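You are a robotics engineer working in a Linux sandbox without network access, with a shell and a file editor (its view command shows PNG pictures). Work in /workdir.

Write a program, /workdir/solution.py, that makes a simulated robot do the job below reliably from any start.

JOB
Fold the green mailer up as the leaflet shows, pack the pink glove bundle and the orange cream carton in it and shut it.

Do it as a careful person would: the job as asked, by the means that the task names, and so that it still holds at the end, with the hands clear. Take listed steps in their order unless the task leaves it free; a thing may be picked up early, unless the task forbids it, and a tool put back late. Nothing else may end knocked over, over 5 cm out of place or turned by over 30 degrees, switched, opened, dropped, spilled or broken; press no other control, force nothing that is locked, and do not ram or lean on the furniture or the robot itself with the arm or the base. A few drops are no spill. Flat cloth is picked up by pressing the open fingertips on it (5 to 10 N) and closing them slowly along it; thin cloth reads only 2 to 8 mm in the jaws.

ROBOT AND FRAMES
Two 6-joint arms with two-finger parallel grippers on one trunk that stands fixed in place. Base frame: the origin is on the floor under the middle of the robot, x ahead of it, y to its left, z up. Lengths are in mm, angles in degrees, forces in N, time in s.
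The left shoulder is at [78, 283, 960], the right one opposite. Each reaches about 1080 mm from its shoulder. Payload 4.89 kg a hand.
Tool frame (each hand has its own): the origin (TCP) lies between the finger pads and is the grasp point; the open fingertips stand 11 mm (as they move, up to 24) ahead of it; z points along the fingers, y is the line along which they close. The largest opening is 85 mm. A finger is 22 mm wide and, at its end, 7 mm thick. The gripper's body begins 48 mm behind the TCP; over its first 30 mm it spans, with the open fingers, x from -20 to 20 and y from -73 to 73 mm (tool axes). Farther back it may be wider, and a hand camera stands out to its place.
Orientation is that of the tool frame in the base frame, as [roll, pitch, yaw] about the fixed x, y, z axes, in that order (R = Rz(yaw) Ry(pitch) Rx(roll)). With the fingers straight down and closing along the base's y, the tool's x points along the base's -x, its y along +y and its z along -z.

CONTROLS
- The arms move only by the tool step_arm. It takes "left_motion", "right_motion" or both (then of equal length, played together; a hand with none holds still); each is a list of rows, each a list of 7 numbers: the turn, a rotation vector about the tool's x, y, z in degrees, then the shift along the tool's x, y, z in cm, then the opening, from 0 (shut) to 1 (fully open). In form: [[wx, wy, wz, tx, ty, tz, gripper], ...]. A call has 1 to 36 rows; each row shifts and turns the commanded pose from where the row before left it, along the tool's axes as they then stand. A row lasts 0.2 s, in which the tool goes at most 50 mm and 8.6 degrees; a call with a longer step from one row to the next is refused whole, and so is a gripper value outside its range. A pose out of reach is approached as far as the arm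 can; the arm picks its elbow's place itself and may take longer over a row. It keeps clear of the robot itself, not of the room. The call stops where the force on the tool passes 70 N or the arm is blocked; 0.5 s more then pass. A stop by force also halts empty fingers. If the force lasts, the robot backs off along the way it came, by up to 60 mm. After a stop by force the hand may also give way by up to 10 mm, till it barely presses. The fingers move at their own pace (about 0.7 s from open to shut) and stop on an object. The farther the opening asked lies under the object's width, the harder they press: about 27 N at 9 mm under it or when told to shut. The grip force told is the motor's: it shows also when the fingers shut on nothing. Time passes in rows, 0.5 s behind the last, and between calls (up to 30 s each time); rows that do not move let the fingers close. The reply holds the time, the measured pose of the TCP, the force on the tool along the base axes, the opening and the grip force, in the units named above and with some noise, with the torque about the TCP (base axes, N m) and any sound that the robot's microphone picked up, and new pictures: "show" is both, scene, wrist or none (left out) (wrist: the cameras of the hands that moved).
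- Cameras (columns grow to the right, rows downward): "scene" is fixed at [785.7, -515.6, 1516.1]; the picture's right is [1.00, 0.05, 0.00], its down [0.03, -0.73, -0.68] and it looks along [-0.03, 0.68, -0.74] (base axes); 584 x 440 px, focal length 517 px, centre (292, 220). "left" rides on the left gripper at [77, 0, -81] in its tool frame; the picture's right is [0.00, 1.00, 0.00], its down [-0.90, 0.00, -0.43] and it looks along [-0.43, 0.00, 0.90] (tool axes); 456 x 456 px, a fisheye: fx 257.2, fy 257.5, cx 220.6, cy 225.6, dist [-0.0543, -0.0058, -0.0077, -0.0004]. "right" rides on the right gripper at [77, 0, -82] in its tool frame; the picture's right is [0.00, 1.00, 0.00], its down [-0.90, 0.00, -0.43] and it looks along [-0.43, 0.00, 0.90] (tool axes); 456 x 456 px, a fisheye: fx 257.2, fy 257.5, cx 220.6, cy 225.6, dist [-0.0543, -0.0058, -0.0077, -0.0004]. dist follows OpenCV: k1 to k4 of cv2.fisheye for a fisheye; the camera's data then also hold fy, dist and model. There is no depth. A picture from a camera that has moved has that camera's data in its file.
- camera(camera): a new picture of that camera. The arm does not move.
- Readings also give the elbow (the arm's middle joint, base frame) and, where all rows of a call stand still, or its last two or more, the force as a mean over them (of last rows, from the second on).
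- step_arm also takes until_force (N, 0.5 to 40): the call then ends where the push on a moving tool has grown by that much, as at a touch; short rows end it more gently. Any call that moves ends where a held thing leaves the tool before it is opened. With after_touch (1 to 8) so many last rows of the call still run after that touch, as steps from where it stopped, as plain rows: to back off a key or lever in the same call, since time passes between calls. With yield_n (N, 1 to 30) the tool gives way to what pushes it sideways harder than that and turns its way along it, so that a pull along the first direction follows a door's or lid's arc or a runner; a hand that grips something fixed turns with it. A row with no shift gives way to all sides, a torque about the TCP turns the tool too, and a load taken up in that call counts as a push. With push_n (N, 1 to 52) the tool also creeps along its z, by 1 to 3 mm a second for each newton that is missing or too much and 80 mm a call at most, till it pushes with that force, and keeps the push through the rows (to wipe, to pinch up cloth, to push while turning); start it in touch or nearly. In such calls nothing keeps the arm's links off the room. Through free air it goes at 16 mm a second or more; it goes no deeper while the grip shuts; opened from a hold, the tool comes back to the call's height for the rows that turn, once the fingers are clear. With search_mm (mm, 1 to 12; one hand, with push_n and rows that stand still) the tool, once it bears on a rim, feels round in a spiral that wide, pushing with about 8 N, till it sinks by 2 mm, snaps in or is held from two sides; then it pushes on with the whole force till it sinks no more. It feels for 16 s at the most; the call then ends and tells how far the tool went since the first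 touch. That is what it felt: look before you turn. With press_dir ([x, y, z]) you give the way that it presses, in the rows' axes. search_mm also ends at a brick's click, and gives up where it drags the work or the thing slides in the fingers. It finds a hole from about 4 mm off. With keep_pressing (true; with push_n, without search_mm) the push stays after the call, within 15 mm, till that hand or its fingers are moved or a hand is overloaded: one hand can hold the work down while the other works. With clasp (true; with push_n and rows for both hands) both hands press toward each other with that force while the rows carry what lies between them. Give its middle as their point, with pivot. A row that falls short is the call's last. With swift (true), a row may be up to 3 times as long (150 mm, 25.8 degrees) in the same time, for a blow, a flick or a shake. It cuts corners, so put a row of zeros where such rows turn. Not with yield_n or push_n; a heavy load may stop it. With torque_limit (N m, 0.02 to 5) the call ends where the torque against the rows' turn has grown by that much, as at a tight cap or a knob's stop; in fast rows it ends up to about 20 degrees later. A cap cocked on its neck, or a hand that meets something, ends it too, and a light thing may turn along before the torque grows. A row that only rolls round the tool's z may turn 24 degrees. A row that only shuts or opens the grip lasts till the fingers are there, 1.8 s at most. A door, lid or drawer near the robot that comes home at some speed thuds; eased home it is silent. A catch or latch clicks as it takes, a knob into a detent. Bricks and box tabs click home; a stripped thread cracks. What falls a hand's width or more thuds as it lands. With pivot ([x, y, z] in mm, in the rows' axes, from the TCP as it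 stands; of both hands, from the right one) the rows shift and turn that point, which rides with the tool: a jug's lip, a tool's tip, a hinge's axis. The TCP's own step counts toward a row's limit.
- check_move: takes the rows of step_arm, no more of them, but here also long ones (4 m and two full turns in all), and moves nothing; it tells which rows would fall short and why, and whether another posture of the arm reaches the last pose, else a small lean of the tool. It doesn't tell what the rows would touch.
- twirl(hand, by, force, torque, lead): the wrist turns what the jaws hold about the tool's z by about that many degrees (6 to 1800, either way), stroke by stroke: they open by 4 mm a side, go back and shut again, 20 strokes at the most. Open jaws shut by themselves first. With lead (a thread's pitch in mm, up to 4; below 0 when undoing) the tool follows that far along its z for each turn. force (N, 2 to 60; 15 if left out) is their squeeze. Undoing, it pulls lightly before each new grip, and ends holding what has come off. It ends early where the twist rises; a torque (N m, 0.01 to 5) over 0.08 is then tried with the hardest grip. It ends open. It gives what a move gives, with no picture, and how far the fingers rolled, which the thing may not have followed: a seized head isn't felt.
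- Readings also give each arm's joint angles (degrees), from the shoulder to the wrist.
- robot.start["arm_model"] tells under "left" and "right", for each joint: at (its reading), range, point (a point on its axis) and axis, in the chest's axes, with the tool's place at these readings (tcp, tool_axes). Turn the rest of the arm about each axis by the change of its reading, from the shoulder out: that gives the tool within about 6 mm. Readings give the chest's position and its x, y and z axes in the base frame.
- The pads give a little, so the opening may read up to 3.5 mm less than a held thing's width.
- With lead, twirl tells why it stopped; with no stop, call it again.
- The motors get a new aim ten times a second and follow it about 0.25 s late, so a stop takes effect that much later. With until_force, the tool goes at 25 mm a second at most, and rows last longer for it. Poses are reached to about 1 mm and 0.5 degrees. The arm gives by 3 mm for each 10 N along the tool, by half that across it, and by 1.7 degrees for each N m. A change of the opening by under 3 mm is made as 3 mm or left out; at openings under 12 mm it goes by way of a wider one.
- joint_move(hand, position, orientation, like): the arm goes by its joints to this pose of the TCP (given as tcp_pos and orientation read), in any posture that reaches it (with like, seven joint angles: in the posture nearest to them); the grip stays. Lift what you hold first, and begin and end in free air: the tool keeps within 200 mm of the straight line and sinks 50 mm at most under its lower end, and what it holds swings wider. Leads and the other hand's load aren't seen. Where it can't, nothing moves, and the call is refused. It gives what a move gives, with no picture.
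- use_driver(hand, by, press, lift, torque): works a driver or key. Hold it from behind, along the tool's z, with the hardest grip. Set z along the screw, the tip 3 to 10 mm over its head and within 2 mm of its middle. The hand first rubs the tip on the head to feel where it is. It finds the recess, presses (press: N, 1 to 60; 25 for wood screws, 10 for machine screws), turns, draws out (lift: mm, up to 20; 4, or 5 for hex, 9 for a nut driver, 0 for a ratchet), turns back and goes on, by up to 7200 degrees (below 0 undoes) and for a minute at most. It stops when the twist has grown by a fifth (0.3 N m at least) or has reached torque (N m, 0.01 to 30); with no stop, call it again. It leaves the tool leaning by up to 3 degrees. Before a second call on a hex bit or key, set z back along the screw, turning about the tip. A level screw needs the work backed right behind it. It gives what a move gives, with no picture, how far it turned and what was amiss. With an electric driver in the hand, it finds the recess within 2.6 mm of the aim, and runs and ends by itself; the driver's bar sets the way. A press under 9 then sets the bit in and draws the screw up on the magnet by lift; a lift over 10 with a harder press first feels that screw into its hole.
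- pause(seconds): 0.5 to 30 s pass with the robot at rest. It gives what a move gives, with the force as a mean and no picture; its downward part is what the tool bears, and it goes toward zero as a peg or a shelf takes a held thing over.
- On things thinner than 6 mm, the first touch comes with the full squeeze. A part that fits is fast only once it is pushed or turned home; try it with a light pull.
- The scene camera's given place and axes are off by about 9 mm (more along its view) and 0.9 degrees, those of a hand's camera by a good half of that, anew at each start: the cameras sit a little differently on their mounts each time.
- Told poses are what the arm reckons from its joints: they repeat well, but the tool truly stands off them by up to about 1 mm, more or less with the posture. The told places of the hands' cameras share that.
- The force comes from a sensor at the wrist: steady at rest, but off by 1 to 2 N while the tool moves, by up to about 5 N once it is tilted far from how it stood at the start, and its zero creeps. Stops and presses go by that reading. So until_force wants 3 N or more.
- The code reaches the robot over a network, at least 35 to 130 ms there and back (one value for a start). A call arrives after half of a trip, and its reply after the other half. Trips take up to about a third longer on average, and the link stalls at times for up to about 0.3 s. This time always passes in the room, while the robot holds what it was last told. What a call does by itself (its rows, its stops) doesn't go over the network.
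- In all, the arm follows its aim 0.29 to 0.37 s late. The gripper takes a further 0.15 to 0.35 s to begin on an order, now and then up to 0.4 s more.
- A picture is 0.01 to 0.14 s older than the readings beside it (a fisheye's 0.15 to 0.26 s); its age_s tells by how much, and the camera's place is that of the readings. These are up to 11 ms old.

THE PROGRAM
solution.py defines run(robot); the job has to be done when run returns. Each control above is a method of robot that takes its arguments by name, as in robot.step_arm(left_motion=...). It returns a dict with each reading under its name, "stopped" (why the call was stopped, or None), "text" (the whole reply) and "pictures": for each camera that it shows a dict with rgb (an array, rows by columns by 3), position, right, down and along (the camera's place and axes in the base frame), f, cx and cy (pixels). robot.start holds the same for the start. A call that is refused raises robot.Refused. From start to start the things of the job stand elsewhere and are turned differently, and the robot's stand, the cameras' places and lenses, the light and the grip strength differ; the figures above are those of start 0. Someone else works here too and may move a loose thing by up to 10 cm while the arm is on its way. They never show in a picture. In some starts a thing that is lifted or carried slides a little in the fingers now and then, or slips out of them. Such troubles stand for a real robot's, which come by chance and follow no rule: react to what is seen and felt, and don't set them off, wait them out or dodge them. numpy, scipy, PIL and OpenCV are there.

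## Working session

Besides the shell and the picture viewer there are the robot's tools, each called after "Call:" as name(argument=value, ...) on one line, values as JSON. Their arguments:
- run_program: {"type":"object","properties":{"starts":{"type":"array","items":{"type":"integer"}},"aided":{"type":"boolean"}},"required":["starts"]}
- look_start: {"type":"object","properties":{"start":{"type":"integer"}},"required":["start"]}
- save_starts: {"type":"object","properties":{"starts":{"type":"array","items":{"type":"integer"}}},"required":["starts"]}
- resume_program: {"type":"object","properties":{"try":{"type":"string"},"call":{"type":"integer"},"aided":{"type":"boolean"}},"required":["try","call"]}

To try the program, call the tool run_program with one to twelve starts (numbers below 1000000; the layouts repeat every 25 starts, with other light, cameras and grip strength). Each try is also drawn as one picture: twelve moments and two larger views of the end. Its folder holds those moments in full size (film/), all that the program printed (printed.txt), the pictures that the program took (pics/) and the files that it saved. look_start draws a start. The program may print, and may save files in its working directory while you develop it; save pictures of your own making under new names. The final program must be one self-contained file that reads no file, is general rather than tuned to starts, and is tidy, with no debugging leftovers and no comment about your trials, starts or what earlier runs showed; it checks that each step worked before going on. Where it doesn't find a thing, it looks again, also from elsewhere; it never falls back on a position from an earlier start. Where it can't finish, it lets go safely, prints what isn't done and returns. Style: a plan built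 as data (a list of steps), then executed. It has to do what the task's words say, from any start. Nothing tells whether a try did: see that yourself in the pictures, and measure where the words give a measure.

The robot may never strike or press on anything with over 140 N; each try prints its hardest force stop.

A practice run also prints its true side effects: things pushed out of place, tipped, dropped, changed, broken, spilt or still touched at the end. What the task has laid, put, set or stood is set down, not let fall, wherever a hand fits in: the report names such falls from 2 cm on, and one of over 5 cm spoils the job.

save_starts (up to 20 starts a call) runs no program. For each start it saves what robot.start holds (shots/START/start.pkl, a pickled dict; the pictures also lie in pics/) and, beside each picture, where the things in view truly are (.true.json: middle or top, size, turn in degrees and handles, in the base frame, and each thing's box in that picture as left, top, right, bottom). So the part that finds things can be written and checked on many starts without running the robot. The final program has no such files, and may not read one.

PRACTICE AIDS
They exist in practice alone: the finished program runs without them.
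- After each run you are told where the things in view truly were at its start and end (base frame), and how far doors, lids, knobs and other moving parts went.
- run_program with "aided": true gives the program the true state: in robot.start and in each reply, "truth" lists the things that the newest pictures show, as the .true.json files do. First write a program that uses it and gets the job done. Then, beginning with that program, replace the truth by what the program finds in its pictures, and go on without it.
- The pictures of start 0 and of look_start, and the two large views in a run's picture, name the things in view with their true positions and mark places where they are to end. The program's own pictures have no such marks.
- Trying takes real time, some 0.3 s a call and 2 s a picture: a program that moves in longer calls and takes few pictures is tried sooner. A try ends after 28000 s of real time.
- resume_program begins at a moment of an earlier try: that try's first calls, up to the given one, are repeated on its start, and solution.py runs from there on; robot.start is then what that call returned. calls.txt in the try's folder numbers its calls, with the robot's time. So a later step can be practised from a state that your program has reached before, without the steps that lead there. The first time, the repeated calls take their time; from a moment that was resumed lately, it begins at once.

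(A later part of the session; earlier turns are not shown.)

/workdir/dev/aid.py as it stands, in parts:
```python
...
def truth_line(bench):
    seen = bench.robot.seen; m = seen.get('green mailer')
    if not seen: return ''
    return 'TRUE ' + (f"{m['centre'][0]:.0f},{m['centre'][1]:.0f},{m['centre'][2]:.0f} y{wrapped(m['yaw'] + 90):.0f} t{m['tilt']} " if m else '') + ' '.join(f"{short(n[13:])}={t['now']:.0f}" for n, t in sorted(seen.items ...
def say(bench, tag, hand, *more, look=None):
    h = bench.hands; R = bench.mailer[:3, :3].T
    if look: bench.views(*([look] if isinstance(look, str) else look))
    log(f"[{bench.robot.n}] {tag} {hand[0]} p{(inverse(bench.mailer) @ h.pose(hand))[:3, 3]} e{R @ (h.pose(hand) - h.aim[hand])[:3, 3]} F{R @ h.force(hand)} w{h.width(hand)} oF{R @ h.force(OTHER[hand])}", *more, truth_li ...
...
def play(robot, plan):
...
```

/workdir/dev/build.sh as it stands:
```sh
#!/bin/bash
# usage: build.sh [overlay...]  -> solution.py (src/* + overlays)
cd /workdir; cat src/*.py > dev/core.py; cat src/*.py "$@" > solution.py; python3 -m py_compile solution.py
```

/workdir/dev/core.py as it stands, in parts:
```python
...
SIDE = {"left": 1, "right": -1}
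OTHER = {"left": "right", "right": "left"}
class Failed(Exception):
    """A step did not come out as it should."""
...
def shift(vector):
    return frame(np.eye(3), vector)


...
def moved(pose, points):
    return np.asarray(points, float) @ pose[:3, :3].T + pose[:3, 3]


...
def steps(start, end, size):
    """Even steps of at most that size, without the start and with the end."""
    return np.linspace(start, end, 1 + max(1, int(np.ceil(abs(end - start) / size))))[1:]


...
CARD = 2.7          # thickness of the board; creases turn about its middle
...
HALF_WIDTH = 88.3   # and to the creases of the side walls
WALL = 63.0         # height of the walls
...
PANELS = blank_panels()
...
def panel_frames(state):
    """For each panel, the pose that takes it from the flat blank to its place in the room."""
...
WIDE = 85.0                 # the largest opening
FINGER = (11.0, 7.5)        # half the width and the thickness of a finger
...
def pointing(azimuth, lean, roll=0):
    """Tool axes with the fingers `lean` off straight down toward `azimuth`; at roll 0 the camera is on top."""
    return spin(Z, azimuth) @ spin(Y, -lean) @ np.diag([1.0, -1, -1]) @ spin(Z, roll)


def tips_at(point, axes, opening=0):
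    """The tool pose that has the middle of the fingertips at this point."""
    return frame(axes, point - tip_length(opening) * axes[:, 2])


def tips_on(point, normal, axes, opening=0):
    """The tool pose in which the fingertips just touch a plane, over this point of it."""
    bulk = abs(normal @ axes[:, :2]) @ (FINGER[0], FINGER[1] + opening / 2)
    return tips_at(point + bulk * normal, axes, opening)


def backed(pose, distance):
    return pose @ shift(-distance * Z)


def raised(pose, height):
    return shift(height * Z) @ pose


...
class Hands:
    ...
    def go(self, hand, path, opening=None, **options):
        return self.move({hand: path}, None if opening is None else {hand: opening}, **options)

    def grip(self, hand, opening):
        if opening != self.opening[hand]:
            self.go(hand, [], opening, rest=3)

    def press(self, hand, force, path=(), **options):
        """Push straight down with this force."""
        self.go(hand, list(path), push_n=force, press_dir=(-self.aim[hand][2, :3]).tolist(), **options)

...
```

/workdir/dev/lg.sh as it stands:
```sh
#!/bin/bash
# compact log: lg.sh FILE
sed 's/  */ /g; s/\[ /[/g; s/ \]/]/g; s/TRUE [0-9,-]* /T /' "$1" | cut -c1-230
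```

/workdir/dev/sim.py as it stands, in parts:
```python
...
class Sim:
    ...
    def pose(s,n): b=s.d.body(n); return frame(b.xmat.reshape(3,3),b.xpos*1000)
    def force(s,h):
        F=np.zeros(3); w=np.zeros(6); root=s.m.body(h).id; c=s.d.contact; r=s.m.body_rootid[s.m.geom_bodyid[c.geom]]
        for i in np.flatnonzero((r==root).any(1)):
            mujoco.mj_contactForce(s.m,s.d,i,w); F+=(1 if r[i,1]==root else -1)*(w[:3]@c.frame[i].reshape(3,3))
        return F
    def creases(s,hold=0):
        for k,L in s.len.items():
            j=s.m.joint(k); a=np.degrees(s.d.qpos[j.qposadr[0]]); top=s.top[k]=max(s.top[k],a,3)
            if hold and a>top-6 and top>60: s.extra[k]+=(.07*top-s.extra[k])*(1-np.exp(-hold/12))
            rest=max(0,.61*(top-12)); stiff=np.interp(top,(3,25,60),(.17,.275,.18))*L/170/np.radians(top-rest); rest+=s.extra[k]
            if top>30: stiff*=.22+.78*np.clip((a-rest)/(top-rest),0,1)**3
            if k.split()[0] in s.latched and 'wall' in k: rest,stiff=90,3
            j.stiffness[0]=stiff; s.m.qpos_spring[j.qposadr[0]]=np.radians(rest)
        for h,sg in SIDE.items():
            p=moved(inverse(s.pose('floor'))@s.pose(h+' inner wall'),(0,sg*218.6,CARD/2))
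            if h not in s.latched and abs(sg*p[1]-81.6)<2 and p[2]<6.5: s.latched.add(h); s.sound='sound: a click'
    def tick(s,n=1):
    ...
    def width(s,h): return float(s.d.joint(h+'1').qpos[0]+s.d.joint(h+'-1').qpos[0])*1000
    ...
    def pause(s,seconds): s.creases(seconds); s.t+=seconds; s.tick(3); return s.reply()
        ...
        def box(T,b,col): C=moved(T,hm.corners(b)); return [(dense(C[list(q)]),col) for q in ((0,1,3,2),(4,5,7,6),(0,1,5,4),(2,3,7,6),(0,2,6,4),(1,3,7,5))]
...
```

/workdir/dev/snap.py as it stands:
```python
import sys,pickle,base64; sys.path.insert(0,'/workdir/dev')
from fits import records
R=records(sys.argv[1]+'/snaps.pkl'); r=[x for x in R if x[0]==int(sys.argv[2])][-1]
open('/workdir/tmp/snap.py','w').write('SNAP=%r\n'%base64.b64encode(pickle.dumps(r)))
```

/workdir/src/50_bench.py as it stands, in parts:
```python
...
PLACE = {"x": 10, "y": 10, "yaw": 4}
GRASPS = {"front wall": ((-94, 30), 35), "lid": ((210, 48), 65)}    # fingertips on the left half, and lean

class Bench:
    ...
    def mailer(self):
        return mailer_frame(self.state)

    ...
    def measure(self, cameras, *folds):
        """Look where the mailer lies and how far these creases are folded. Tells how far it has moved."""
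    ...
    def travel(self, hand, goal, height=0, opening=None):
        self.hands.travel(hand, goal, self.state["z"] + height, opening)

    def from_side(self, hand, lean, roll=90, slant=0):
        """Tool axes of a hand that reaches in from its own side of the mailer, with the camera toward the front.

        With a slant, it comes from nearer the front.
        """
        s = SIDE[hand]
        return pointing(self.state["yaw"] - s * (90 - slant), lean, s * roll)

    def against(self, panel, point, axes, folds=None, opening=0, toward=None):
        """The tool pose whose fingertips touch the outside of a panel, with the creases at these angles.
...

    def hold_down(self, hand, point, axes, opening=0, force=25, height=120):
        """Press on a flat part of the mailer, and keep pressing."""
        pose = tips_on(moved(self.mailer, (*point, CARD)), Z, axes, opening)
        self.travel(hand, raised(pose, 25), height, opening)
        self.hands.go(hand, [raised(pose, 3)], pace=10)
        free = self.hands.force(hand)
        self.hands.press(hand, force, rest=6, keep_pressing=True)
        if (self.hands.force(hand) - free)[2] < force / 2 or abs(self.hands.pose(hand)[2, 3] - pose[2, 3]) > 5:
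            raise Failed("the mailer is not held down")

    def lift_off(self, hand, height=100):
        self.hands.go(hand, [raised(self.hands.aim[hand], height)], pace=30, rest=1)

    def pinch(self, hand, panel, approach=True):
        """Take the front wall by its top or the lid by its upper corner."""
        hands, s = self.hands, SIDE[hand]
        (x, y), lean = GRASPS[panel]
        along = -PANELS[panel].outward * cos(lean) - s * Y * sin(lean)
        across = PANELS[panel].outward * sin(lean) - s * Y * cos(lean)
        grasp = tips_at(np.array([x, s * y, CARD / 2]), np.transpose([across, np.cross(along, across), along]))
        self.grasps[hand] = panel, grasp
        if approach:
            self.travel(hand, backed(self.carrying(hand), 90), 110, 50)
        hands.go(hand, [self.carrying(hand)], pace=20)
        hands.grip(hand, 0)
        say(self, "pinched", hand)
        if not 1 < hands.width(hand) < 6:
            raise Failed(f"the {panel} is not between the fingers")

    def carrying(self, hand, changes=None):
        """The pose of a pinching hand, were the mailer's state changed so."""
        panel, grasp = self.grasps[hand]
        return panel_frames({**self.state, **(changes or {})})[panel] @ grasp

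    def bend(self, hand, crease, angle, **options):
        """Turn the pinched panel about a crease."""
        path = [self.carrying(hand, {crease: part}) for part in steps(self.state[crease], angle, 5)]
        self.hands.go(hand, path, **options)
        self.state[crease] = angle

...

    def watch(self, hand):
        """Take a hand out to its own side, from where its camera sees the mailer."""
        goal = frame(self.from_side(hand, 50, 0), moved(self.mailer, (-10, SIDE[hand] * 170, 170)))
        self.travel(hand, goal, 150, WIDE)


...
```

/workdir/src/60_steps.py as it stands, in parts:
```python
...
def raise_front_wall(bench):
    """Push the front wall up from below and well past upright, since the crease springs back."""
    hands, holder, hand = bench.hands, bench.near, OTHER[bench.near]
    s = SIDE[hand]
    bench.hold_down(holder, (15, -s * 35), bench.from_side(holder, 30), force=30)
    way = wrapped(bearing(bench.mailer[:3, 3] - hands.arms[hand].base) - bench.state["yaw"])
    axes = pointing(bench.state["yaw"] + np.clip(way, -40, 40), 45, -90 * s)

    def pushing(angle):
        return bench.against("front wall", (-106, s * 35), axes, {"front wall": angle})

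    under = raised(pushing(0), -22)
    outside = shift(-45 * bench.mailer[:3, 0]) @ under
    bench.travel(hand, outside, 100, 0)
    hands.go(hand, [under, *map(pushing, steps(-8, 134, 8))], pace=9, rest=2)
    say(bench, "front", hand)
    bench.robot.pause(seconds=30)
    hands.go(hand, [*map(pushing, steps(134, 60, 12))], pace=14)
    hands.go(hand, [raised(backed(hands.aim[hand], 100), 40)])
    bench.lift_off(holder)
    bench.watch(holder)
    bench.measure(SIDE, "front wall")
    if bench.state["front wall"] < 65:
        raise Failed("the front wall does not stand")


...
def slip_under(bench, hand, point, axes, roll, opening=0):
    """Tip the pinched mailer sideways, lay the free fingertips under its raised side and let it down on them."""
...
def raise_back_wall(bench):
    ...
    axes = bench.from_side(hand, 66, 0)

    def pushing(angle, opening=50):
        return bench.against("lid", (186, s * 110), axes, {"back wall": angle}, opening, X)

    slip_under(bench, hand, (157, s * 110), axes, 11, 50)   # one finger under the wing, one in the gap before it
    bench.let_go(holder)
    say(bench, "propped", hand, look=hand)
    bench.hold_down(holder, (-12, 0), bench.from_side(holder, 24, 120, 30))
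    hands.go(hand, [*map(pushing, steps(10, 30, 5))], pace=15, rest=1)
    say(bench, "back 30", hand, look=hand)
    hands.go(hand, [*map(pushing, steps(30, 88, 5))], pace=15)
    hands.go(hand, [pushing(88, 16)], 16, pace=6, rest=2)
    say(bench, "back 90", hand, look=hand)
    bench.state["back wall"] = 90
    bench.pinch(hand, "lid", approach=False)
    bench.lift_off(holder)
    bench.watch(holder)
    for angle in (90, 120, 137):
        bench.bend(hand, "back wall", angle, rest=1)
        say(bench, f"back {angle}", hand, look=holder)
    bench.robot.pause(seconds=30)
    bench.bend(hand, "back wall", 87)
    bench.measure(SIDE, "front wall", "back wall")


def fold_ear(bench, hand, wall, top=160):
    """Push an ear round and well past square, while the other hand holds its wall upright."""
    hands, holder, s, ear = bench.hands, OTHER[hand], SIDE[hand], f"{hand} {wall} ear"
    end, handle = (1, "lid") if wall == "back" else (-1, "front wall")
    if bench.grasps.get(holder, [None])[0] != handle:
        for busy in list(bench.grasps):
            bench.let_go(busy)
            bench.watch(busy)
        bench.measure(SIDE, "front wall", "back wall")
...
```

```bash
cd /workdir
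python3 - <<'E'
p='src/60_steps.py'; s=open(p).read()
s=s[:s.index('def fold_ear(')]+'''def fold_in(bench, hand, flap, handle, x):
    """Push an ear or a wing round and well past square, while the other hand holds what it hangs on."""
    hands, s, name = bench.hands, SIDE[hand], f"{hand} {flap}"
    bench.hold_upright(OTHER[hand], handle)
    point = (x, PANELS[name].crease[1] + s * 36)

    def pushing(angle):
        axes = bench.from_side(hand, 57, slant=np.interp(angle, (0, 70), (0, 28)) * (x > 0))
        return bench.against(name, point, axes, {name: angle})

    bench.travel(hand, shift(s * 60 * bench.mailer[:3, 1]) @ pushing(-15), 150, 0)
    hands.go(hand, [pushing(-15), *map(pushing, steps(-15, 160, 10))], pace=12, rest=2)
    say(bench, f"{name} pushed", hand, look=hand)
    bench.robot.pause(seconds=10)
    hands.go(hand, [*map(pushing, steps(160, 70, 15)), backed(pushing(70), 100)], pace=20)
    bench.watch(hand)
    bench.state[name] = 90
    bench.measure(SIDE, name)


def roll_side(bench, hand):
    """Raise a side wall from below, push its inner half over the ears and press its tabs into the floor."""
    hands, s = bench.hands, SIDE[hand]
    outer, top, inner = (f"{hand} {name}" for name in ("outer wall", "wall top", "inner wall"))
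    bench.hold_upright(OTHER[hand], "lid")

    def raising(angle):
        axes = bench.from_side(hand, np.interp(angle, (10, 65), (55, 0)))
        end = (np.interp(angle, (45, 65), (-32, -15)), s * 218.6, 0)
        rim = moved(panel_frames({**bench.state, outer: angle})[inner], end)
        return tips_at(rim + axes @ (0, s * FINGER[1], 19), axes)

    def rolling(angle):
        folds = {outer: 91, top: angle / 2, inner: angle / 2}
        return bench.against(inner, (-15, s * 198), bench.from_side(hand, 0), folds, WIDE, -s * Y)

    slip_under(bench, hand, (-32, s * 198), bench.from_side(hand, 55), 9)
    hands.go(hand, [*map(raising, steps(10, 65, 5))], pace=14, rest=1)
    hands.grip(hand, WIDE)
    astride = tips_at(moved(bench.mailer, (-15, s * 85, 38)), bench.from_side(hand, 0), WIDE)
    hands.go(hand, [*map(rolling, steps(-10, 100, 10)), astride], pace=8, rest=1)
    hands.grip(hand, 0)
    say(bench, "squeeze", hand, look=hand)
    snug = hands.width(hand) + 0.6
    hands.grip(hand, 16)
    leaning = tips_at(moved(bench.mailer, (34, s * 85, 30)), pointing(bench.state["yaw"], 43, 180))
    hands.go(hand, [leaning], pace=8, rest=1)
    hands.grip(hand, snug)
    hands.heard = ""
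    hands.press(hand, 35, rest=8)     # the palm bears on the wall's top, the jaws guide it
    say(bench, "pressed", hand, look=hand)
    hands.grip(hand, 30)
    bench.lift_off(hand)
    if "click" not in hands.heard:
        raise Failed(f"the tabs of the {hand} wall did not click home")
    bench.state.update({outer: 90, top: 90, inner: 90, "front wall": 87})
    bench.watch(hand)
    bench.measure(SIDE, "front wall")


def fold_flap(bench, hand):
    """Crease the tuck flap, and lean the lid back so that a hand fits into the box."""
    hands, holder = bench.hands, OTHER[hand]
    bench.free_hands()
    bench.measure(SIDE, "back wall", "lid")
    bench.hold_rim(holder)
    bench.pinch(hand, "tuck flap")
    for part in (0.4, 0.7, 1):
        bench.bend(hand, {"lid": -50 * part, "tuck flap": 100 * part}, rest=2)
        say(bench, "flap", hand, look=("scene", hand))
    bench.bend(hand, {"lid": -24, "tuck flap": 55})
    bench.free_hands()
    bench.lift_off(holder)
    bench.watch(holder)
    bench.measure(SIDE, "back wall", "lid", "tuck flap")


def shut_lid(bench, hand):
    """Take the lid's front fold between the open jaws, steer the flap in behind the front wall and press it home."""
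    hands, holder, y = bench.hands, OTHER[hand], SIDE[hand] * 10
    bench.measure(SIDE, "back wall", "lid", "tuck flap")
    bench.hold_rim(holder)
    start, slack, opening = bench.state["lid"], bench.state["tuck flap"], 41

    def cradling(lid):
        flap = np.interp(lid, (start, start + 30, 62, 76), (slack, 108, 108, 100))
        axes = pointing(bench.state["yaw"], max(0, lid - 90 + flap / 2), -90 * SIDE[hand])
        return bench.against("tuck flap", (261, y), axes, {"lid": lid, "tuck flap": flap}, opening, -X)

    bench.travel(hand, raised(cradling(start), 30), 250, opening)
    for a, b in ((start - 3, start + 15), (start + 15, start + 30), (start + 30, 40), (40, 56), (56, 66), (66, 76)):
        hands.go(hand, [*map(cradling, steps(a, b, 3))], pace=8, rest=1)
        say(bench, f"lid {b:.0f}", hand, look=("scene", hand))
    hands.go(hand, [raised(hands.aim[hand], 50)], pace=8, rest=1)
    say(bench, "off", hand, look=("scene", hand))

    def pressing(lid):
        return bench.against("lid", (212, y), pointing(bench.state["yaw"], 0, -90 * SIDE[hand]), {"lid": lid})

    hands.go(hand, [pressing(50)], 0, rest=2)
    hands.go(hand, [*map(pressing, steps(50, 88, 4))], pace=8, rest=1)
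    say(bench, "88", hand, look=("scene", hand))
    hands.press(hand, 8, rest=6)
    say(bench, "pressed", hand, look=("scene", hand))
    bench.lift_off(hand)
    say(bench, "free", hand, look=("scene", hand))
    bench.state.update({"lid": 90, "tuck flap": 90})
    bench.watch(hand)
    bench.lift_off(holder)
    bench.watch(holder)
    bench.robot.pause(seconds=10)
    bench.measure(SIDE, "lid")


'''
s=s.replace('''bench.bend(hand, "back wall", angle, rest=1)''','''bench.bend(hand, {"back wall": angle}, rest=1)''').replace('''bench.bend(hand, "back wall", 87)''','''bench.bend(hand, {"back wall": 87})''')
s=s.replace('''bench.hold_down(holder, (15, -s * 35), bench.from_side(holder, 30), force=30)''','''bench.hold_floor(holder, (15, -s * 35), bench.from_side(holder, 30), 30)''')
s=s.replace('''bench.hold_down(holder, (-12, 0), bench.from_side(holder, 24, 120, 30))''','''bench.hold_floor(holder, (-12, 0), bench.from_side(holder, 24, 120, 30), 25)''')
open(p,'w').write(s)

p='src/50_bench.py'; s=open(p).read()
s=s.replace('''GRASPS = {"front wall": ((-94, 30), 35), "lid": ((210, 48), 65)}    # fingertips on the left half, and lean''','''HANDLES = {     # the panel, the fingertips on its left half, and the hand's lean to that side
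    "front wall": ("front wall", (-94, 30), 35),
    "lid": ("lid", (210, 48), 65),
    "lid corner": ("lid", (216, 45), 48),
    "tuck flap": ("tuck flap", (255, 15), 25),
}''')
a=s.index('    def hold_down('); b=s.index('    def lift_off(')
s=s[:a]+'''    def hold_down(self, hand, pose, force):
        """Press on the mailer in this pose, and keep pressing."""
        self.travel(hand, raised(pose, 25), 120, 0)
        self.hands.go(hand, [raised(pose, 3)], pace=10)
        free = self.hands.force(hand)
        self.hands.press(hand, force, rest=6, keep_pressing=True)
        say(self, "holding", hand, (self.hands.pose(hand) - pose)[:3, 3])
        if (self.hands.force(hand) - free)[2] < force / 2 or abs(self.hands.pose(hand)[2, 3] - pose[2, 3]) > 5:
            raise Failed("the mailer is not held down")

    def hold_floor(self, hand, point, axes, force):
        self.hold_down(hand, tips_on(moved(self.mailer, (*point, CARD)), Z, axes), force)

    def hold_rim(self, hand):
        """Press on the outer edge of a side wall, which leaves the way free for the lid."""
        point = moved(self.mailer, (-25, SIDE[hand] * (HALF_WIDTH + 6), WALL + 1.5))
        self.hold_down(hand, tips_at(point, self.from_side(hand, 15, 180)), 20)

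'''+s[b:]
s=s.replace('''    def pinch(self, hand, panel, approach=True):
        """Take the front wall by its top or the lid by its upper corner."""''','''    def pinch(self, hand, handle, approach=True):
        """Take a panel by one of its free edges."""''').replace("(x, y), lean = GRASPS[panel]","panel, (x, y), lean = HANDLES[handle]")
a=s.index('    def bend('); b=s.index('    def watch(')
s=s[:a]+'''    def bend(self, hand, folds, **options):
        """Lead the pinched panel so that the creases come to these angles."""
        changes = {crease: angle - self.state[crease] for crease, angle in folds.items()}
        shares = steps(0, 1, 5 / max(1, *map(abs, changes.values())))
        path = [self.carrying(hand, {c: self.state[c] + share * changes[c] for c in folds}) for share in shares]
        self.hands.go(hand, path, **options)
        self.state.update(folds)

    def hold_upright(self, hand, handle):
        """Have this hand hold the front wall, or the lid with the back wall, just short of square."""
        panel = HANDLES[handle][0]
        if self.grasps.get(hand, [None])[0] != panel:
            self.free_hands()
            self.measure(SIDE, "front wall", "back wall")
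            self.pinch(hand, handle)
            self.bend(hand, {"back wall" if panel == "lid" else panel: 87})
            self.measure(SIDE, "front wall", "back wall")

    def let_go(self, hand):
        self.hands.grip(hand, 40)
        self.hands.go(hand, [backed(self.hands.aim[hand], 100)], pace=25)
        del self.grasps[hand]

    def free_hands(self):
        for hand in list(self.grasps):
            self.let_go(hand)
            self.watch(hand)

'''+s[b:]
open(p,'w').write(s)
E
cat > dev/x1.py <<'E'
PLAN = [(survey,), (slide_to_edge,), (raise_front_wall,), (raise_back_wall,),
        (fold_in, 'right', 'back ear', 'lid', 84), (fold_in, 'left', 'front ear', 'front wall', -84),
        (fold_in, 'right', 'front ear', 'front wall', -84), (fold_in, 'left', 'back ear', 'lid', 84),
        (roll_side, 'left'), (roll_side, 'right'),
        (fold_in, 'right', 'lid wing', 'lid', 182), (fold_in, 'left', 'lid wing', 'lid corner', 182),
        (fold_flap, 'right'), (shut_lid, 'right')]
def run(robot):
    play(robot, PLAN)
E
sed -i 's/abs(sg\*p\[1\]-81.6)<2 and p\[2\]<6.5/abs(sg*p[1]-81.6)<3 and p[2]<7.5 and s.force(h)[2]>15/' dev/sim.py
dev/build.sh dev/aid.py dev/x1.py; time python3 dev/sim.py 14; dev/lg.sh tmp/sim/14/log.txt | sed -n '/done raise_back/,$p' | sed 's/ e\[[^]]*\]//' | grep -v "seen\|pinched" | cut -c1-200
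```

```text
== [77] t=158 done raise_back_wall
[80] right back ear pushed r p[24.8 -73.3 43.1] F[-1.2 -1.5 -0.4] w-0.0 oF[1.1 1.4 0.2] T y0 t0 bw=88 fw=82 rbe=156
== [86] t=183 done fold_in right back ear lid 84
 !! [87] HIT left:knuckle~left lid wing
[102] left front ear pushed l p[-35.1 76. 44.5] F[2.2 -0.2 -0.7] w0.0 oF[-1.4 1.6 0.6] T y0 t2 bw=69 fw=85 lfe=160 rbe=95
== [108] t=216 done fold_in left front ear front wall -84
[124] right front ear pushed r p[-34.8 -75.9 44.1] F[1.8 -0.2 -0.] w-0.0 oF[-2.2 0.1 -0.1] T y-0 t1 bw=70 fw=86 lfe=97 rbe=95 rfe=160
== [130] t=249 done fold_in right front ear front wall -84
[146] left back ear pushed l p[24.8 73.5 43.1] F[-1.3 1.8 0.2] w-0.0 oF[0.8 -1.8 1.1] T y-0 t0 bw=88 fw=83 lbe=159 lfe=97 rbe=95 rfe=97
== [152] t=282 done fold_in left back ear lid 84
[155] tipped r p[64.1 -97. 186.] F[-0. 0. -0.3] w2.6 oF[0. 0. 0.] T y-1 t11 bw=79 fw=82 lbe=97 lfe=97 rbe=95 rfe=96
 !! [161] HIT left:knuckle~left outer wall left:knuckle~left inner wall
[162] squeeze l p[-15. 85.1 49.5] F[-0.9 2.5 1.6] w8.7 oF[-0. -1.1 -0.] T y-1 t4 bw=89 fw=88 lbe=89 lfe=89 liw=78 low=90 lwt=102 rbe=95 rfe=96
 !! [163] HIT left:knuckle~left outer wall left:knuckle~left inner wall
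 !! [165] HIT left:palm~left wall top
 !! [166] HIT left:palm~left wall top
 [166] sound: a click
[167] pressed l p[16.9 84.8 41.8] F[4.4 0.1 29.7] w9.4 oF[0.7 2.2 -4.3] T y-1 t0 bw=88 fw=84 lbe=90 lfe=90 liw=90 low=90 lwt=91 rbe=95 rfe=97
 !! [168] HIT left:palm~left wall top
 !! [169] HIT left:palm~left wall top
== [173] t=311 done roll_side left
[189] tipped l p[64.6 96.3 165.9] F[0.1 -0.3 0.6] w2.5 oF[0. 0. 0.] T y-0 t9 bw=87 fw=84 lbe=91 lfe=91 liw=90 low=90 lwt=90 rbe=95 rfe=97
 !! [195] HIT right:knuckle~right outer wall right:knuckle~right inner wall
[196] squeeze r p[-15. -85. 49.5] F[2.3 -3.2 0.5] w8.7 oF[-1.5 3.4 0.9] T y-0 t3 bw=89 fw=88 lbe=91 lfe=91 liw=90 low=90 lwt=90 rbe=89 rfe=89 riw=78 row=90 rwt=103
 !! [197] HIT right:knuckle~right inner wall
 !! [199] HIT right:palm~right wall top
 !! [200] HIT right:palm~right wall top
 [200] sound: a click
[201] pressed r p[16.8 -84.7 41.7] F[-5.6 0.6 35.9] w9.4 oF[0.8 4.7 5.9] T y0 t0 bw=88 fw=84 lbe=91 lfe=91 liw=90 low=90 lwt=90 rbe=89 rfe=90 riw=90 row=90 rwt=91
 !! [202] HIT right:palm~right wall top
 !! [203] HIT right:palm~right wall top
== [207] t=348 done roll_side right
[210] right lid wing pushed r p[29.5 -65.7 141.1] F[-3.1 -1.8 0.3] w-0.1 oF[3.2 1.9 -0.1] T y0 t0 bw=87 fw=84 lbe=91 lfe=91 liw=90 low=90 lwt=90 rbe=91 rfe=91 riw=90 rlw=157 row=90 rwt=90
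== [216] t=372 done fold_in right lid wing lid 182
[232] left lid wing pushed l p[28.8 65.8 141.] F[-2.8 2.3 -0.] w-0.1 oF[2.7 -2.4 0.4] T y-1 t0 bw=87 fw=84 lbe=91 lfe=91 liw=90 llw=155 low=90 lwt=90 rbe=91 rfe=91 riw=90 rlw=95 row=90 rwt=90
== [238] t=405 done fold_in left lid wing lid corner 182
[247] holding l p[-26.2 100.7 87.] F[-4.1 1.3 20.1] w0.0 oF[0. 0. 0.] [-1.2 0.1 -0.9] 
[253] flap r p[96.2 -25.4 211.6] F[-7.5 3.3 1.8] w2.2 oF[7.2 2. 22.7] T y1 t0 bw=82 fw=84 lbe=90 lfe=91 liw=90 llw=94 low=90 lwt=89 l=-13 rbe=90 rfe=90 riw=90 rlw=95 row=89 rwt=89 tf=35
[256] flap r p[110.6 -25.5 190.6] F[2.1 -0.9 6.1] w2.2 oF[-0.5 1. 0.3] T y0 t23 bw=84 fw=85 lbe=91 lfe=91 liw=90 llw=94 low=90 lwt=90 rbe=91 rfe=91 riw=90 rlw=95 row=90 rwt=90 tf=57
 !! [257] HIT left:body~left outer wall left:finger~table
[259] flap r p[120.3 -25.1 163.] F[1. 1.5 6.4] w2.3 oF[-1.6 1.1 20.] T y-1 t29 bw=83 fw=85 lbe=92 lfe=92 liw=90 llw=94 low=91 lwt=89 l=-7 rbe=90 rfe=91 riw=90 rlw=95 row=90 rwt=90 tf=87
 !! [260] HIT left:body~left outer wall left:finger~table
 !! [261] HIT left:finger~table right:knuckle~tuck flap
 !! [262] HIT left:finger~table right:knuckle~tuck flap
 !! [263] HIT left:finger~table
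 !! [264] HIT left:finger~table
== [268] t=440 done fold_flap right
[274] holding l p[-26.2 100.7 87.] F[-4.1 1.5 20.] w0.0 oF[0. 0. 0.] [-1.2 0.1 -0.9] 
[278] lid 15 r p[30.2 -10. 196.6] F[-0.2 3.1 4.8] w41.0 oF[-2.4 3.1 20.7] T y1 t0 bw=91 fw=84 lbe=91 lfe=91 liw=90 llw=94 low=91 lwt=90 l=6 rbe=91 rfe=91 riw=90 rlw=95 row=90 rwt=90 tf=84
[281] lid 30 r p[9.2 -10. 166.5] F[-1.2 -0.2 4.7] w41.1 oF[0. 1.6 1.1] T y2 t0 bw=91 fw=84 lbe=91 lfe=91 liw=90 llw=94 low=90 lwt=90 l=21 rbe=91 rfe=91 riw=90 rlw=95 row=90 rwt=90 tf=115
 !! [282] HIT left:box~left lid wing left:finger~table
[284] lid 40 r p[-4.3 -10.1 153.1] F[1.3 0. 1.5] w41.2 oF[-1.9 0.8 18.3] T y-1 t0 bw=91 fw=84 lbe=91 lfe=91 liw=90 llw=93 low=90 lwt=90 l=36 rbe=91 rfe=91 riw=90 rlw=95 row=90 rwt=90 tf=99
 !! [285] HIT left:finger~table left:box~left lid wing
[287] lid 56 r p[-25.7 -10.6 132.5] F[2.8 -2.6 2.9] w41.3 oF[-2.4 0.9 20.1] T y-4 t0 bw=91 fw=84 lbe=91 lfe=91 liw=90 llw=99 low=90 lwt=90 l=50 rbe=91 rfe=91 riw=90 rlw=95 row=90 rwt=90 tf=101
 !! [288] HIT left:finger~table left:box~left lid wing left:box~lid
[290] lid 66 r p[-37.3 -10.1 115.9] F[0.4 -0.3 1.3] w41.2 oF[-1.5 0.9 20.] T y-6 t0 bw=91 fw=84 lbe=91 lfe=91 liw=90 llw=94 low=90 lwt=90 l=61 rbe=91 rfe=91 riw=90 rlw=95 row=90 rwt=90 tf=100
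 !! [291] HIT left:finger~table
[293] lid 76 r p[-46. -10. 99.] F[0.8 0. 2.8] w41.0 oF[-1.5 0.9 20.] T y-5 t0 bw=91 fw=83 lbe=91 lfe=91 liw=90 llw=94 low=90 lwt=90 l=70 rbe=91 rfe=91 riw=90 rlw=95 row=90 rwt=90 tf=98
 !! [294] HIT left:finger~table left:box~lid
[296] off r p[-46.2 -10. 148.2] F[0. 0. 0.] w41.0 oF[-1.4 1. 20.] T y-2 t0 bw=91 fw=84 lbe=91 lfe=91 liw=90 llw=94 low=90 lwt=90 l=59 rbe=91 rfe=91 riw=90 rlw=95 row=90 rwt=90 tf=66
 !! [297] HIT left:finger~table left:box~lid
 !! [298] HIT left:finger~table left:box~lid
[300] 88 r p[-31.6 -10. 99.5] F[0.5 0.1 1.5] w-0.0 oF[-1.3 0.8 20.] T y-2 t1 bw=91 fw=90 lbe=91 lfe=91 liw=90 llw=94 low=90 lwt=90 l=84 rbe=91 rfe=91 riw=90 rlw=95 row=90 rwt=90 tf=63
 !! [301] HIT left:finger~table
[303] pressed r p[-31.6 -10. 92.6] F[-0.3 0.1 6.7] w-0.0 oF[-1.3 0.8 20.] T y-2 t0 bw=91 fw=91 lbe=91 lfe=91 liw=90 llw=94 low=90 lwt=90 l=87 rbe=91 rfe=91 riw=90 rlw=95 row=90 rwt=90 tf=34
 !! [304] HIT left:finger~table left:box~lid
[306] free r p[-31.9 -9.9 190.3] F[0. 0. 0.] w-0.0 oF[-1.2 0.7 20.] T y-1 t0 bw=91 fw=84 lbe=91 lfe=91 liw=90 llw=94 low=90 lwt=90 l=59 rbe=91 rfe=91 riw=90 rlw=95 row=90 rwt=90 tf=66
 !! [307] HIT left:finger~table left:box~lid
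 !! [308] HIT left:finger~table
== [313] t=496 done shut_lid right
real	1m47.896s
user	1m46.970s
sys	0m0.257s
```

```bash
cd /workdir; python3 - <<'E'
p='src/50_bench.py'; s=open(p).read()
s=s.replace('''    def hold_down(self, hand, pose, force):
        """Press on the mailer in this pose, and keep pressing."""
        self.travel(hand, raised(pose, 25), 120, 0)''','''    def hold_down(self, hand, point, axes, force, opening=0):
        """Press on this point of the mailer, and keep pressing."""
        pose = tips_on(moved(self.mailer, point), Z, axes, opening)
        self.travel(hand, raised(pose, 25), 120, opening)''')
a=s.index('    def hold_floor('); b=s.index('    def lift_off(')
s=s[:a]+'''    def hold_rim(self, hand):
        """Lay two fingertips on top of a side wall, which leaves the way free for the lid."""
        self.hold_down(hand, (-8, SIDE[hand] * 86, WALL + CARD), self.from_side(hand, 80, 0), 20, 60)

'''+s[b:]
open(p,'w').write(s)
p='src/60_steps.py'; s=open(p).read()
s=s.replace('bench.hold_floor(holder, (15, -s * 35),','bench.hold_down(holder, (15, -s * 35, CARD),').replace('bench.hold_floor(holder, (-12, 0),','bench.hold_down(holder, (-12, 0, CARD),')
s=s.replace('''{"lid": -50 * part, "tuck flap": 100 * part}''','''{"back wall": 85, "lid": -45 * part, "tuck flap": 100 * part}''').replace('''{"lid": -24, "tuck flap": 55}''','''{"back wall": 87, "lid": -21, "tuck flap": 55}''')
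a=s.index('def shut_lid(')
s=s[:a]+'''def shut_lid(bench, hand):
    """Take the lid's front fold between the open jaws, steer the flap in behind the front wall and press it home."""
    hands, holder, opening = bench.hands, OTHER[hand], 38
    bench.measure(SIDE, "back wall", "lid", "tuck flap")
    bench.hold_rim(holder)
    start = {crease: bench.state[crease] for crease in ("back wall", "lid", "tuck flap")}

    def axes(lean):
        return pointing(bench.state["yaw"], lean, -90 * SIDE[hand])

    def cradling(lid):
        share = min(1, (lid - start["lid"]) / 32)
        folds = {crease: start[crease] + share * (end - start[crease]) for crease, end in (("back wall", 90), ("tuck flap", 112))}
        return bench.against("tuck flap", (261, 0), axes(max(0, lid - 34)), {**folds, "lid": lid}, opening, -X)

    def pressing(lid):
        lean = np.interp(lid, (68, 88), (34, 0))
        return bench.against("lid", (197, 0), axes(lean), {"back wall": 90, "lid": lid}, opening, X)

    bench.travel(hand, raised(cradling(start["lid"]), 30), 250, opening)
    l0 = start["lid"]
    for a, b in ((l0 - 3, l0 + 16), (l0 + 16, l0 + 32), (l0 + 32, 40), (40, 56), (56, 68)):
        hands.go(hand, [*map(cradling, steps(a, b, 3))], pace=8, rest=1)
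        say(bench, f"lid {b:.0f}", hand, look=("scene", holder))
    for a, b in ((68, 78), (78, 88)):
        hands.go(hand, [*map(pressing, steps(a, b, 2))], pace=8, rest=1)
        say(bench, f"lid {b:.0f}", hand, look=("scene", holder))
    hands.press(hand, 10, rest=6)
    say(bench, "pressed", hand, look=("scene", holder))
    bench.lift_off(hand)
    say(bench, "free", hand, look=("scene", hand))
    bench.state.update({"back wall": 90, "lid": 90, "tuck flap": 90})
    bench.watch(hand)
    bench.lift_off(holder)
    bench.watch(holder)
    bench.robot.pause(seconds=10)
    bench.measure(SIDE, "lid")


'''
open(p,'w').write(s)
p='dev/aid.py'; s=open(p).read()
s=s.replace("and abs(t['now']) > 1.6)","and abs(t['now']) > 1.6 and not (bench.state['left wall top'] and bench.state['right wall top'] and len(n.split()) == 5 and 'wing' not in n and abs(t['now'] - 90) < 7))")
open(p,'w').write(s)
E
dev/build.sh dev/aid.py dev/x1.py; time python3 dev/sim.py 14; dev/lg.sh tmp/sim/14/log.txt | sed -n '/done fold_in left lid/,$p' | sed 's/ e\[[^]]*\]//' | cut -c1-200
```

```text
== [238] t=405 done fold_in left lid wing lid corner 182
[244] seen 637.5,151.2,729.8 y-0.1 bw=84.5 l=-1.0 misfit 0.040 0.002 0.021 T y-0 t0 bw=84 fw=84 llw=94 rlw=95
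[247] holding l p[-8.2 104.7 79.7] F[-0.8 -0.1 19.9] w60.0 oF[0. 0. 0.] [-0.2 -0. -0.1] 
[250] pinched r p[80.1 -25.2 220.2] F[-0.4 0. -0.9] w2.1 oF[-0.6 -0.1 20.] 
[253] flap r p[89.6 -25.3 212.8] F[-2.8 -4.7 9.6] w2.2 oF[10.1 -0.8 22.8] T y1 t0 bw=82 fw=83 llw=94 l=-10 rlw=95 tf=34
[256] flap r p[100.4 -24.5 196.9] F[-0.9 5.3 16.3] w2.5 oF[4.1 1.1 21.2] T y2 t4 bw=82 fw=83 llw=94 l=-17 rlw=95 tf=62
[259] flap r p[111. -24. 172.3] F[3.2 4.6 20.] w2.6 oF[5.8 1.3 21.2] T y2 t11 bw=82 fw=83 llw=94 l=-20 rlw=95 tf=91
 !! [261] HIT right:knuckle~tuck flap
 !! [262] HIT right:knuckle~tuck flap
[268] seen 650.1,145.4,729.8 y2.1 bw=84.2 l=-0.2 tf=45.9 misfit 0.037 0.006 0.024 T y2 t0 bw=84 fw=84 llw=94 rlw=95 tf=49
== [268] t=432 done fold_flap right
[271] seen 650.2,145.4,729.8 y2.1 bw=84.3 l=-0.3 tf=46.2 misfit 0.038 0.005 0.024 T y2 t0 bw=84 fw=84 llw=94 rlw=95 tf=49
[274] holding l p[-8.3 104.7 79.7] F[-0.8 -0. 20.1] w60.0 oF[0. 0. 0.] [-0.3 -0. -0.1] 
[278] lid 16 r p[26.2 -0.4 195.4] F[0.2 -1.9 3.2] w38.0 oF[-1. -0.3 20.1] T y2 t0 bw=91 fw=84 llw=94 l=6 rlw=95 tf=86
[281] lid 32 r p[-0.9 -0.3 158.7] F[-0.4 -2.6 3.8] w38.3 oF[-0.2 -0.5 19.9] T y2 t0 bw=91 fw=84 llw=94 l=26 rlw=95 tf=113
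[284] lid 40 r p[-13. -0.3 148.7] F[-2.1 3.7 5.9] w38.3 oF[0.7 0.4 20.8] T y2 t0 bw=91 fw=84 llw=94 l=35 rlw=95 tf=114
[287] lid 56 r p[-33.5 -0.2 126.1] F[-2.9 2.9 4.] w38.3 oF[0.8 0.1 20.6] T y2 t0 bw=91 fw=84 llw=94 l=52 rlw=95 tf=114
[290] lid 68 r p[-44.3 -0. 105.9] F[-2.5 -2.8 2.1] w38.3 oF[0.6 0.1 19.6] T y2 t0 bw=91 fw=84 llw=94 l=65 rlw=95 tf=113
[293] lid 78 r p[-47. 0.1 99.4] F[0.4 -0.9 1.3] w38.0 oF[-1.4 -0.5 19.8] T y2 t0 bw=91 fw=83 llw=94 l=76 rlw=95 tf=97
[296] lid 88 r p[-43.7 0.2 91.9] F[0. -0.9 1.4] w38.0 oF[-1.3 -0.5 19.8] T y2 t0 bw=91 fw=84 llw=94 l=86 rlw=95 tf=92
[299] pressed r p[-43.9 1.2 86.8] F[-1.2 4.5 10.4] w38.0 oF[-3.4 0. 20.1] T y2 t0 bw=91 fw=83 llw=94 l=90 rlw=95 tf=89
[302] free r p[-44. 0. 184.1] F[0. 0. 0.] w38.0 oF[-1.1 -0.2 20.] T y2 t0 bw=91 fw=84 llw=94 l=61 rlw=95 tf=65
[309] seen 649.0,145.2,729.8 y2.3 l=62.0 misfit 0.085 0.132 0.170 T y2 t0 bw=91 fw=84 llw=94 l=61 rlw=95 tf=63
== [309] t=476 done shut_lid right
real	1m42.628s
user	1m42.254s
sys	0m0.180s
```

```bash
cd /workdir; cat > dev/x2.py <<'E'
def prep(bench):
    bench.state.update({"right outer wall": 90, "right wall top": 90, "right inner wall": 90, "front wall": 87})
    bench.lift_off('right'); bench.watch('right')
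def run(robot):
    play(robot, [(prep,), (roll_side, 'left'), (fold_in, 'left', 'lid wing', 'lid', 182), (fold_in, 'right', 'lid wing', 'lid corner', 182), (fold_flap, 'right'), (shut_lid, 'right')])
E
python3 dev/snap.py runs/022_start14 210; dev/build.sh dev/aid.py tmp/snap.py dev/x2.py
```

```text
(no output)
```

Call:
resume_program(try="022_start14", call=210, aided=true)

```text
start 14: the program ran to its end; ended at 587 s after 103 calls; force stops 0; side effects: mailer left roll is still touched; picture: runs/023_start14/film.png
truly, at the start (base frame, mm): green mailer middle [692.0, 109.0, 731.0], turned -53.0 degrees; pink glove bundle middle [896.0, -92.0, 743.0], turned -47.0 degrees; green mailer inside top [696.0, 112.0, 733.0], turned -53.0 degrees; orange cream carton middle [998.0, 5.0, 743.0], turned -47.0 degrees; green mailer left back ear middle [697.0, 249.0, 731.0], turned to 0.0 degrees (shut 90.0, open 0.0); green mailer left lid wing middle [773.0, 294.0, 731.0], turned to 0.0 degrees (shut 90.0, open 0.0); green mailer left wall top middle [600.0, 234.0, 731.0], turned to 0.0 degrees (shut 90.0, open 0.0); green mailer left outer wall middle [621.0, 206.0, 731.0], turned to -0.0 degrees (shut 90.0, open 0.0); green mailer left inner wall middle [580.0, 261.0, 731.0], turned to 0.0 degrees (shut 90.0, open 0.0); green mailer back wall middle [763.0, 162.0, 731.0], turned to -0.0 degrees (shut 90.0, open 0.0); green mailer lid middle [833.0, 213.0, 731.0], turned to -0.0 degrees (shut 90.0, open 0.0); green mailer tuck flap middle [899.0, 262.0, 731.0], turned to -0.0 degrees (shut 90.0, open 0.0); green mailer left front ear middle [557.0, 146.0, 731.0], turned to -0.0 degrees (shut 90.0, open 0.0); green mailer right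 lid wing middle [893.0, 133.0, 731.0], turned to 0.0 degrees (shut 90.0, open 0.0); green mailer right back ear middle [827.0, 72.0, 731.0], turned to 0.0 degrees (shut 90.0, open 0.0); green mailer front wall middle [622.0, 57.0, 731.0], turned to 0.0 degrees (shut 90.0, open 0.0)
truly, at the end (base frame, mm): green mailer middle [645.0, 160.0, 732.0], turned -90.0 degrees; pink glove bundle middle [896.0, -92.0, 743.0], turned -47.0 degrees; green mailer inside top [649.0, 160.0, 733.0], turned -90.0 degrees; orange cream carton middle [998.0, 5.0, 743.0], turned -47.0 degrees; green mailer left wall top middle [644.0, 245.0, 794.0], turned to 93.8 degrees (shut 90.0, open 0.0); green mailer left outer wall middle [644.0, 248.0, 763.0], turned to 89.6 degrees (shut 90.0, open 0.0); green mailer left inner wall middle [644.0, 241.0, 763.0], turned to 85.6 degrees (shut 90.0, open 0.0); green mailer left front ear middle [613.0, 245.0, 762.0], turned to 89.5 degrees (shut 90.0, open 0.0); green mailer left back ear middle [676.0, 245.0, 762.0], turned to 89.5 degrees (shut 90.0, open 0.0); green mailer left lid wing middle [700.0, 236.0, 854.0], turned to 92.5 degrees (shut 90.0, open 0.0); green mailer right lid wing middle [700.0, 84.0, 854.0], turned to 93.2 degrees (shut 90.0, open 0.0); green mailer front wall middle [588.0, 160.0, 763.0], turned to 89.5 degrees (shut 90.0, open 0.0); green mailer back wall middle [702.0, 160.0, 763.0], turned to 89.2 degrees (shut 90.0, open 0.0); green mailer right wall top middle [645.0, 75.0, 795.0], turned to 85.2 degrees (shut 90.0, open 0.0); green mailer lid middle [721.0, 160.0, 846.0], turned to -20.0 degrees (shut 90.0, open 0.0); green mailer right outer wall middle [645.0, 71.0, 763.0], turned to 89.6 degrees (shut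 90.0, open 0.0)
truly, parts that move: green mailer left back ear turns from 90 (shut) to 0 (open) degrees: 0 at the start, 0 to 92.6 on the way, 89.5 at the end; green mailer left lid wing turns from 90 (shut) to 0 (open) degrees: 0 at the start, 0 to 155.1 on the way, 92.5 at the end; green mailer left wall top turns from 90 (shut) to 0 (open) degrees: 0 at the start, 0 to 99.1 on the way, 93.8 at the end; green mailer left outer wall turns from 90 (shut) to 0 (open) degrees: -0 at the start, -0 to 90.4 on the way, 89.6 at the end; green mailer left inner wall turns from 90 (shut) to 0 (open) degrees: 0 at the start, 0 to 105.6 on the way, 85.6 at the end; green mailer back wall turns from 90 (shut) to 0 (open) degrees: -0 at the start, -0 to 89.3 on the way, 89.2 at the end; green mailer lid turns from 90 (shut) to 0 (open) degrees: -0 at the start, -43.2 to 2.5 on the way, -20 at the end; green mailer tuck flap turns from 90 (shut) to 0 (open) degrees: -0 at the start, -0.1 to 97.8 on the way, 50.2 at the end
```

```bash
cd /workdir; dev/lg.sh runs/023_start14/log.txt | sed 's/ e\[[^]]*\]//'
```

```text
== [212] t=417 done prep
[218] seen 640.4,159.9,730.1 y0.1 fw=88.4 bw=88.2 misfit 0.007 0.011 0.001 T y0 t0 lbe=92 lfe=94 llw=6 rbe=90 rfe=90 riw=94 row=90 rwt=85
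[221] pinched r p[61. -70.3 165.2] F[-3.7 1.3 2.7] w2.9 oF[1.6 -1. 2.8] 
[225] seen 642.6,160.4,730.1 y0.1 fw=88.4 bw=87.9 misfit 0.072 0.008 0.076 T y0 t1 bw=89 lfe=94 llw=6 rbe=90 rfe=90 riw=94 row=90 rwt=85
[228] tipped r p[62.6 -96.8 166.] F[-4.1 2.7 3.] w2.9 oF[1.5 -1.4 3.4] T y0 t9 bw=89 lfe=94 llw=6 riw=94 row=90 rwt=85
[235] squeeze l p[-16.2 84.8 48.9] F[-0.3 0. 1.6] w9.7 oF[-3.3 1.7 2.5] T y0 t0 bw=88 fw=88 lbe=90 lfe=90 liw=106 llw=6 low=90 lwt=75 rwt=85
 [239] heard: click, click
[240] pressed l p[16.4 84.6 36.9] F[4.8 -2.1 33.9] w10.4 oF[-4.1 3.3 2.5] T y0 t0 bw=89 fw=89 lbe=90 lfe=90 liw=86 llw=6 low=90 lwt=95 rwt=85
[246] seen 642.8,160.0,730.1 y0.2 fw=89.9 misfit 0.082 0.013 0.066 T y0 t0 bw=89 llw=6
== [246] t=470 done roll_side left
[249] left lid wing pushed l p[28.4 64.8 139.7] F[1.3 0.1 2.4] w0.0 oF[-2.3 0.2 2.1] T y0 t0 bw=89 llw=155
[255] seen 642.7,159.9,730.1 y0.3 llw=91.2 misfit 0.065 0.004 0.084 T y0 t1 bw=89 llw=93
== [255] t=498 done fold_in left lid wing lid 182
[261] seen 642.4,159.6,730.1 y0.3 fw=90.1 bw=88.3 misfit 0.001 0.004 0.002 T y0 t0 llw=93
[264] pinched l p[62.2 62.3 176.3] F[0.8 -1.1 3.] w2.9 oF[-2.8 1.5 2.5] 
[268] seen 643.9,159.5,730.1 y0.3 fw=89.7 bw=87.5 misfit 0.001 0.001 0.001 T y0 t1 bw=89 llw=93
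[271] right lid wing pushed r p[29.3 -65.1 141.1] F[-4.8 -1.3 1.1] w0.0 oF[2.9 0.8 2.3] T y0 t1 bw=89 fw=89 llw=93 rlw=156
[277] seen 643.6,160.0,730.1 y0.1 rlw=90.7 misfit 0.001 0.015 0.003 T y0 t1 bw=89 llw=93 rlw=93
== [277] t=540 done fold_in right lid wing lid corner 182
[283] seen 643.6,159.3,730.1 y0.2 bw=88.1 l=0.7 misfit 0.000 0.003 0.003 T y0 t0 fw=89 llw=93 rlw=93
[286] holding l p[-6.8 104.6 79.9] F[-0.6 -2.5 19.9] w60.5 oF[-3.1 0.6 2.2] [1.2 -0.1 0.1] 
[289] pinched r p[61. -25.5 221.5] F[-1.3 0.4 2.] w3.2 oF[-0.4 -2.8 19.8] 
[292] flap r p[89.8 -25.2 212.1] F[-5.7 1.1 1.5] w3.2 oF[0.6 -3.4 19.7] T y0 t0 bw=85 fw=90 llw=92 l=-16 rlw=93 tf=37
[295] flap r p[99.1 -24.8 194.4] F[-5.6 0.9 1.5] w2.9 oF[1.4 -3.8 18.5] T y0 t0 bw=85 fw=90 llw=92 l=-30 rlw=93 tf=68
[298] flap r p[108. -25. 168.2] F[-4. -0.5 3.5] w2.9 oF[1.3 -3.3 19.2] T y0 t0 bw=85 fw=90 llw=92 l=-43 rlw=93 tf=98
[307] seen 644.9,159.4,730.1 y0.4 bw=86.7 l=-15.9 tf=49.5 misfit 0.000 0.001 0.003 T y0 t0 llw=92 rlw=93 tf=50
== [307] t=580 done fold_flap right
[310] seen 645.0,159.5,730.1 y0.4 bw=86.8 l=-16.1 tf=49.7 misfit 0.000 0.001 0.004 T y0 t0 llw=92 rlw=93 tf=50
[313] holding l p[-8.1 104.3 79.8] F[-0. -3.1 18.] w60.5 oF[-2.8 1.5 2.6] [-0.1 -0.4 -0.] 
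Traceback (most recent call last):
 File "solution.py", line 1024, in play
 step(bench, *args); snapshot(bench)
 ~~~~^^^^^^^^^^^^^^
 File "solution.py", line 958, in shut_lid
 bench.travel(hand, raised(cradling(start["lid"]), 30), 250, opening)
 ~~~~~~~~~~~~^^^^^^^^^^^^^^^^^^^^^^^^^^^^^^^^^^^^^^^^^^^^^^^^^^^^^^^^
 File "solution.py", line 597, in travel
 self.hands.travel(hand, goal, self.state["z"] + height, opening)
 ~~~~~~~~~~~~~~~~~^^^^^^^^^^^^^^^^^^^^^^^^^^^^^^^^^^^^^^^^^^^^^^^
 File "solution.py", line 544, in travel
 raise Failed(f"the {hand} hand cannot reach its next place")
<run_path>.Failed: the right hand cannot reach its next place
```

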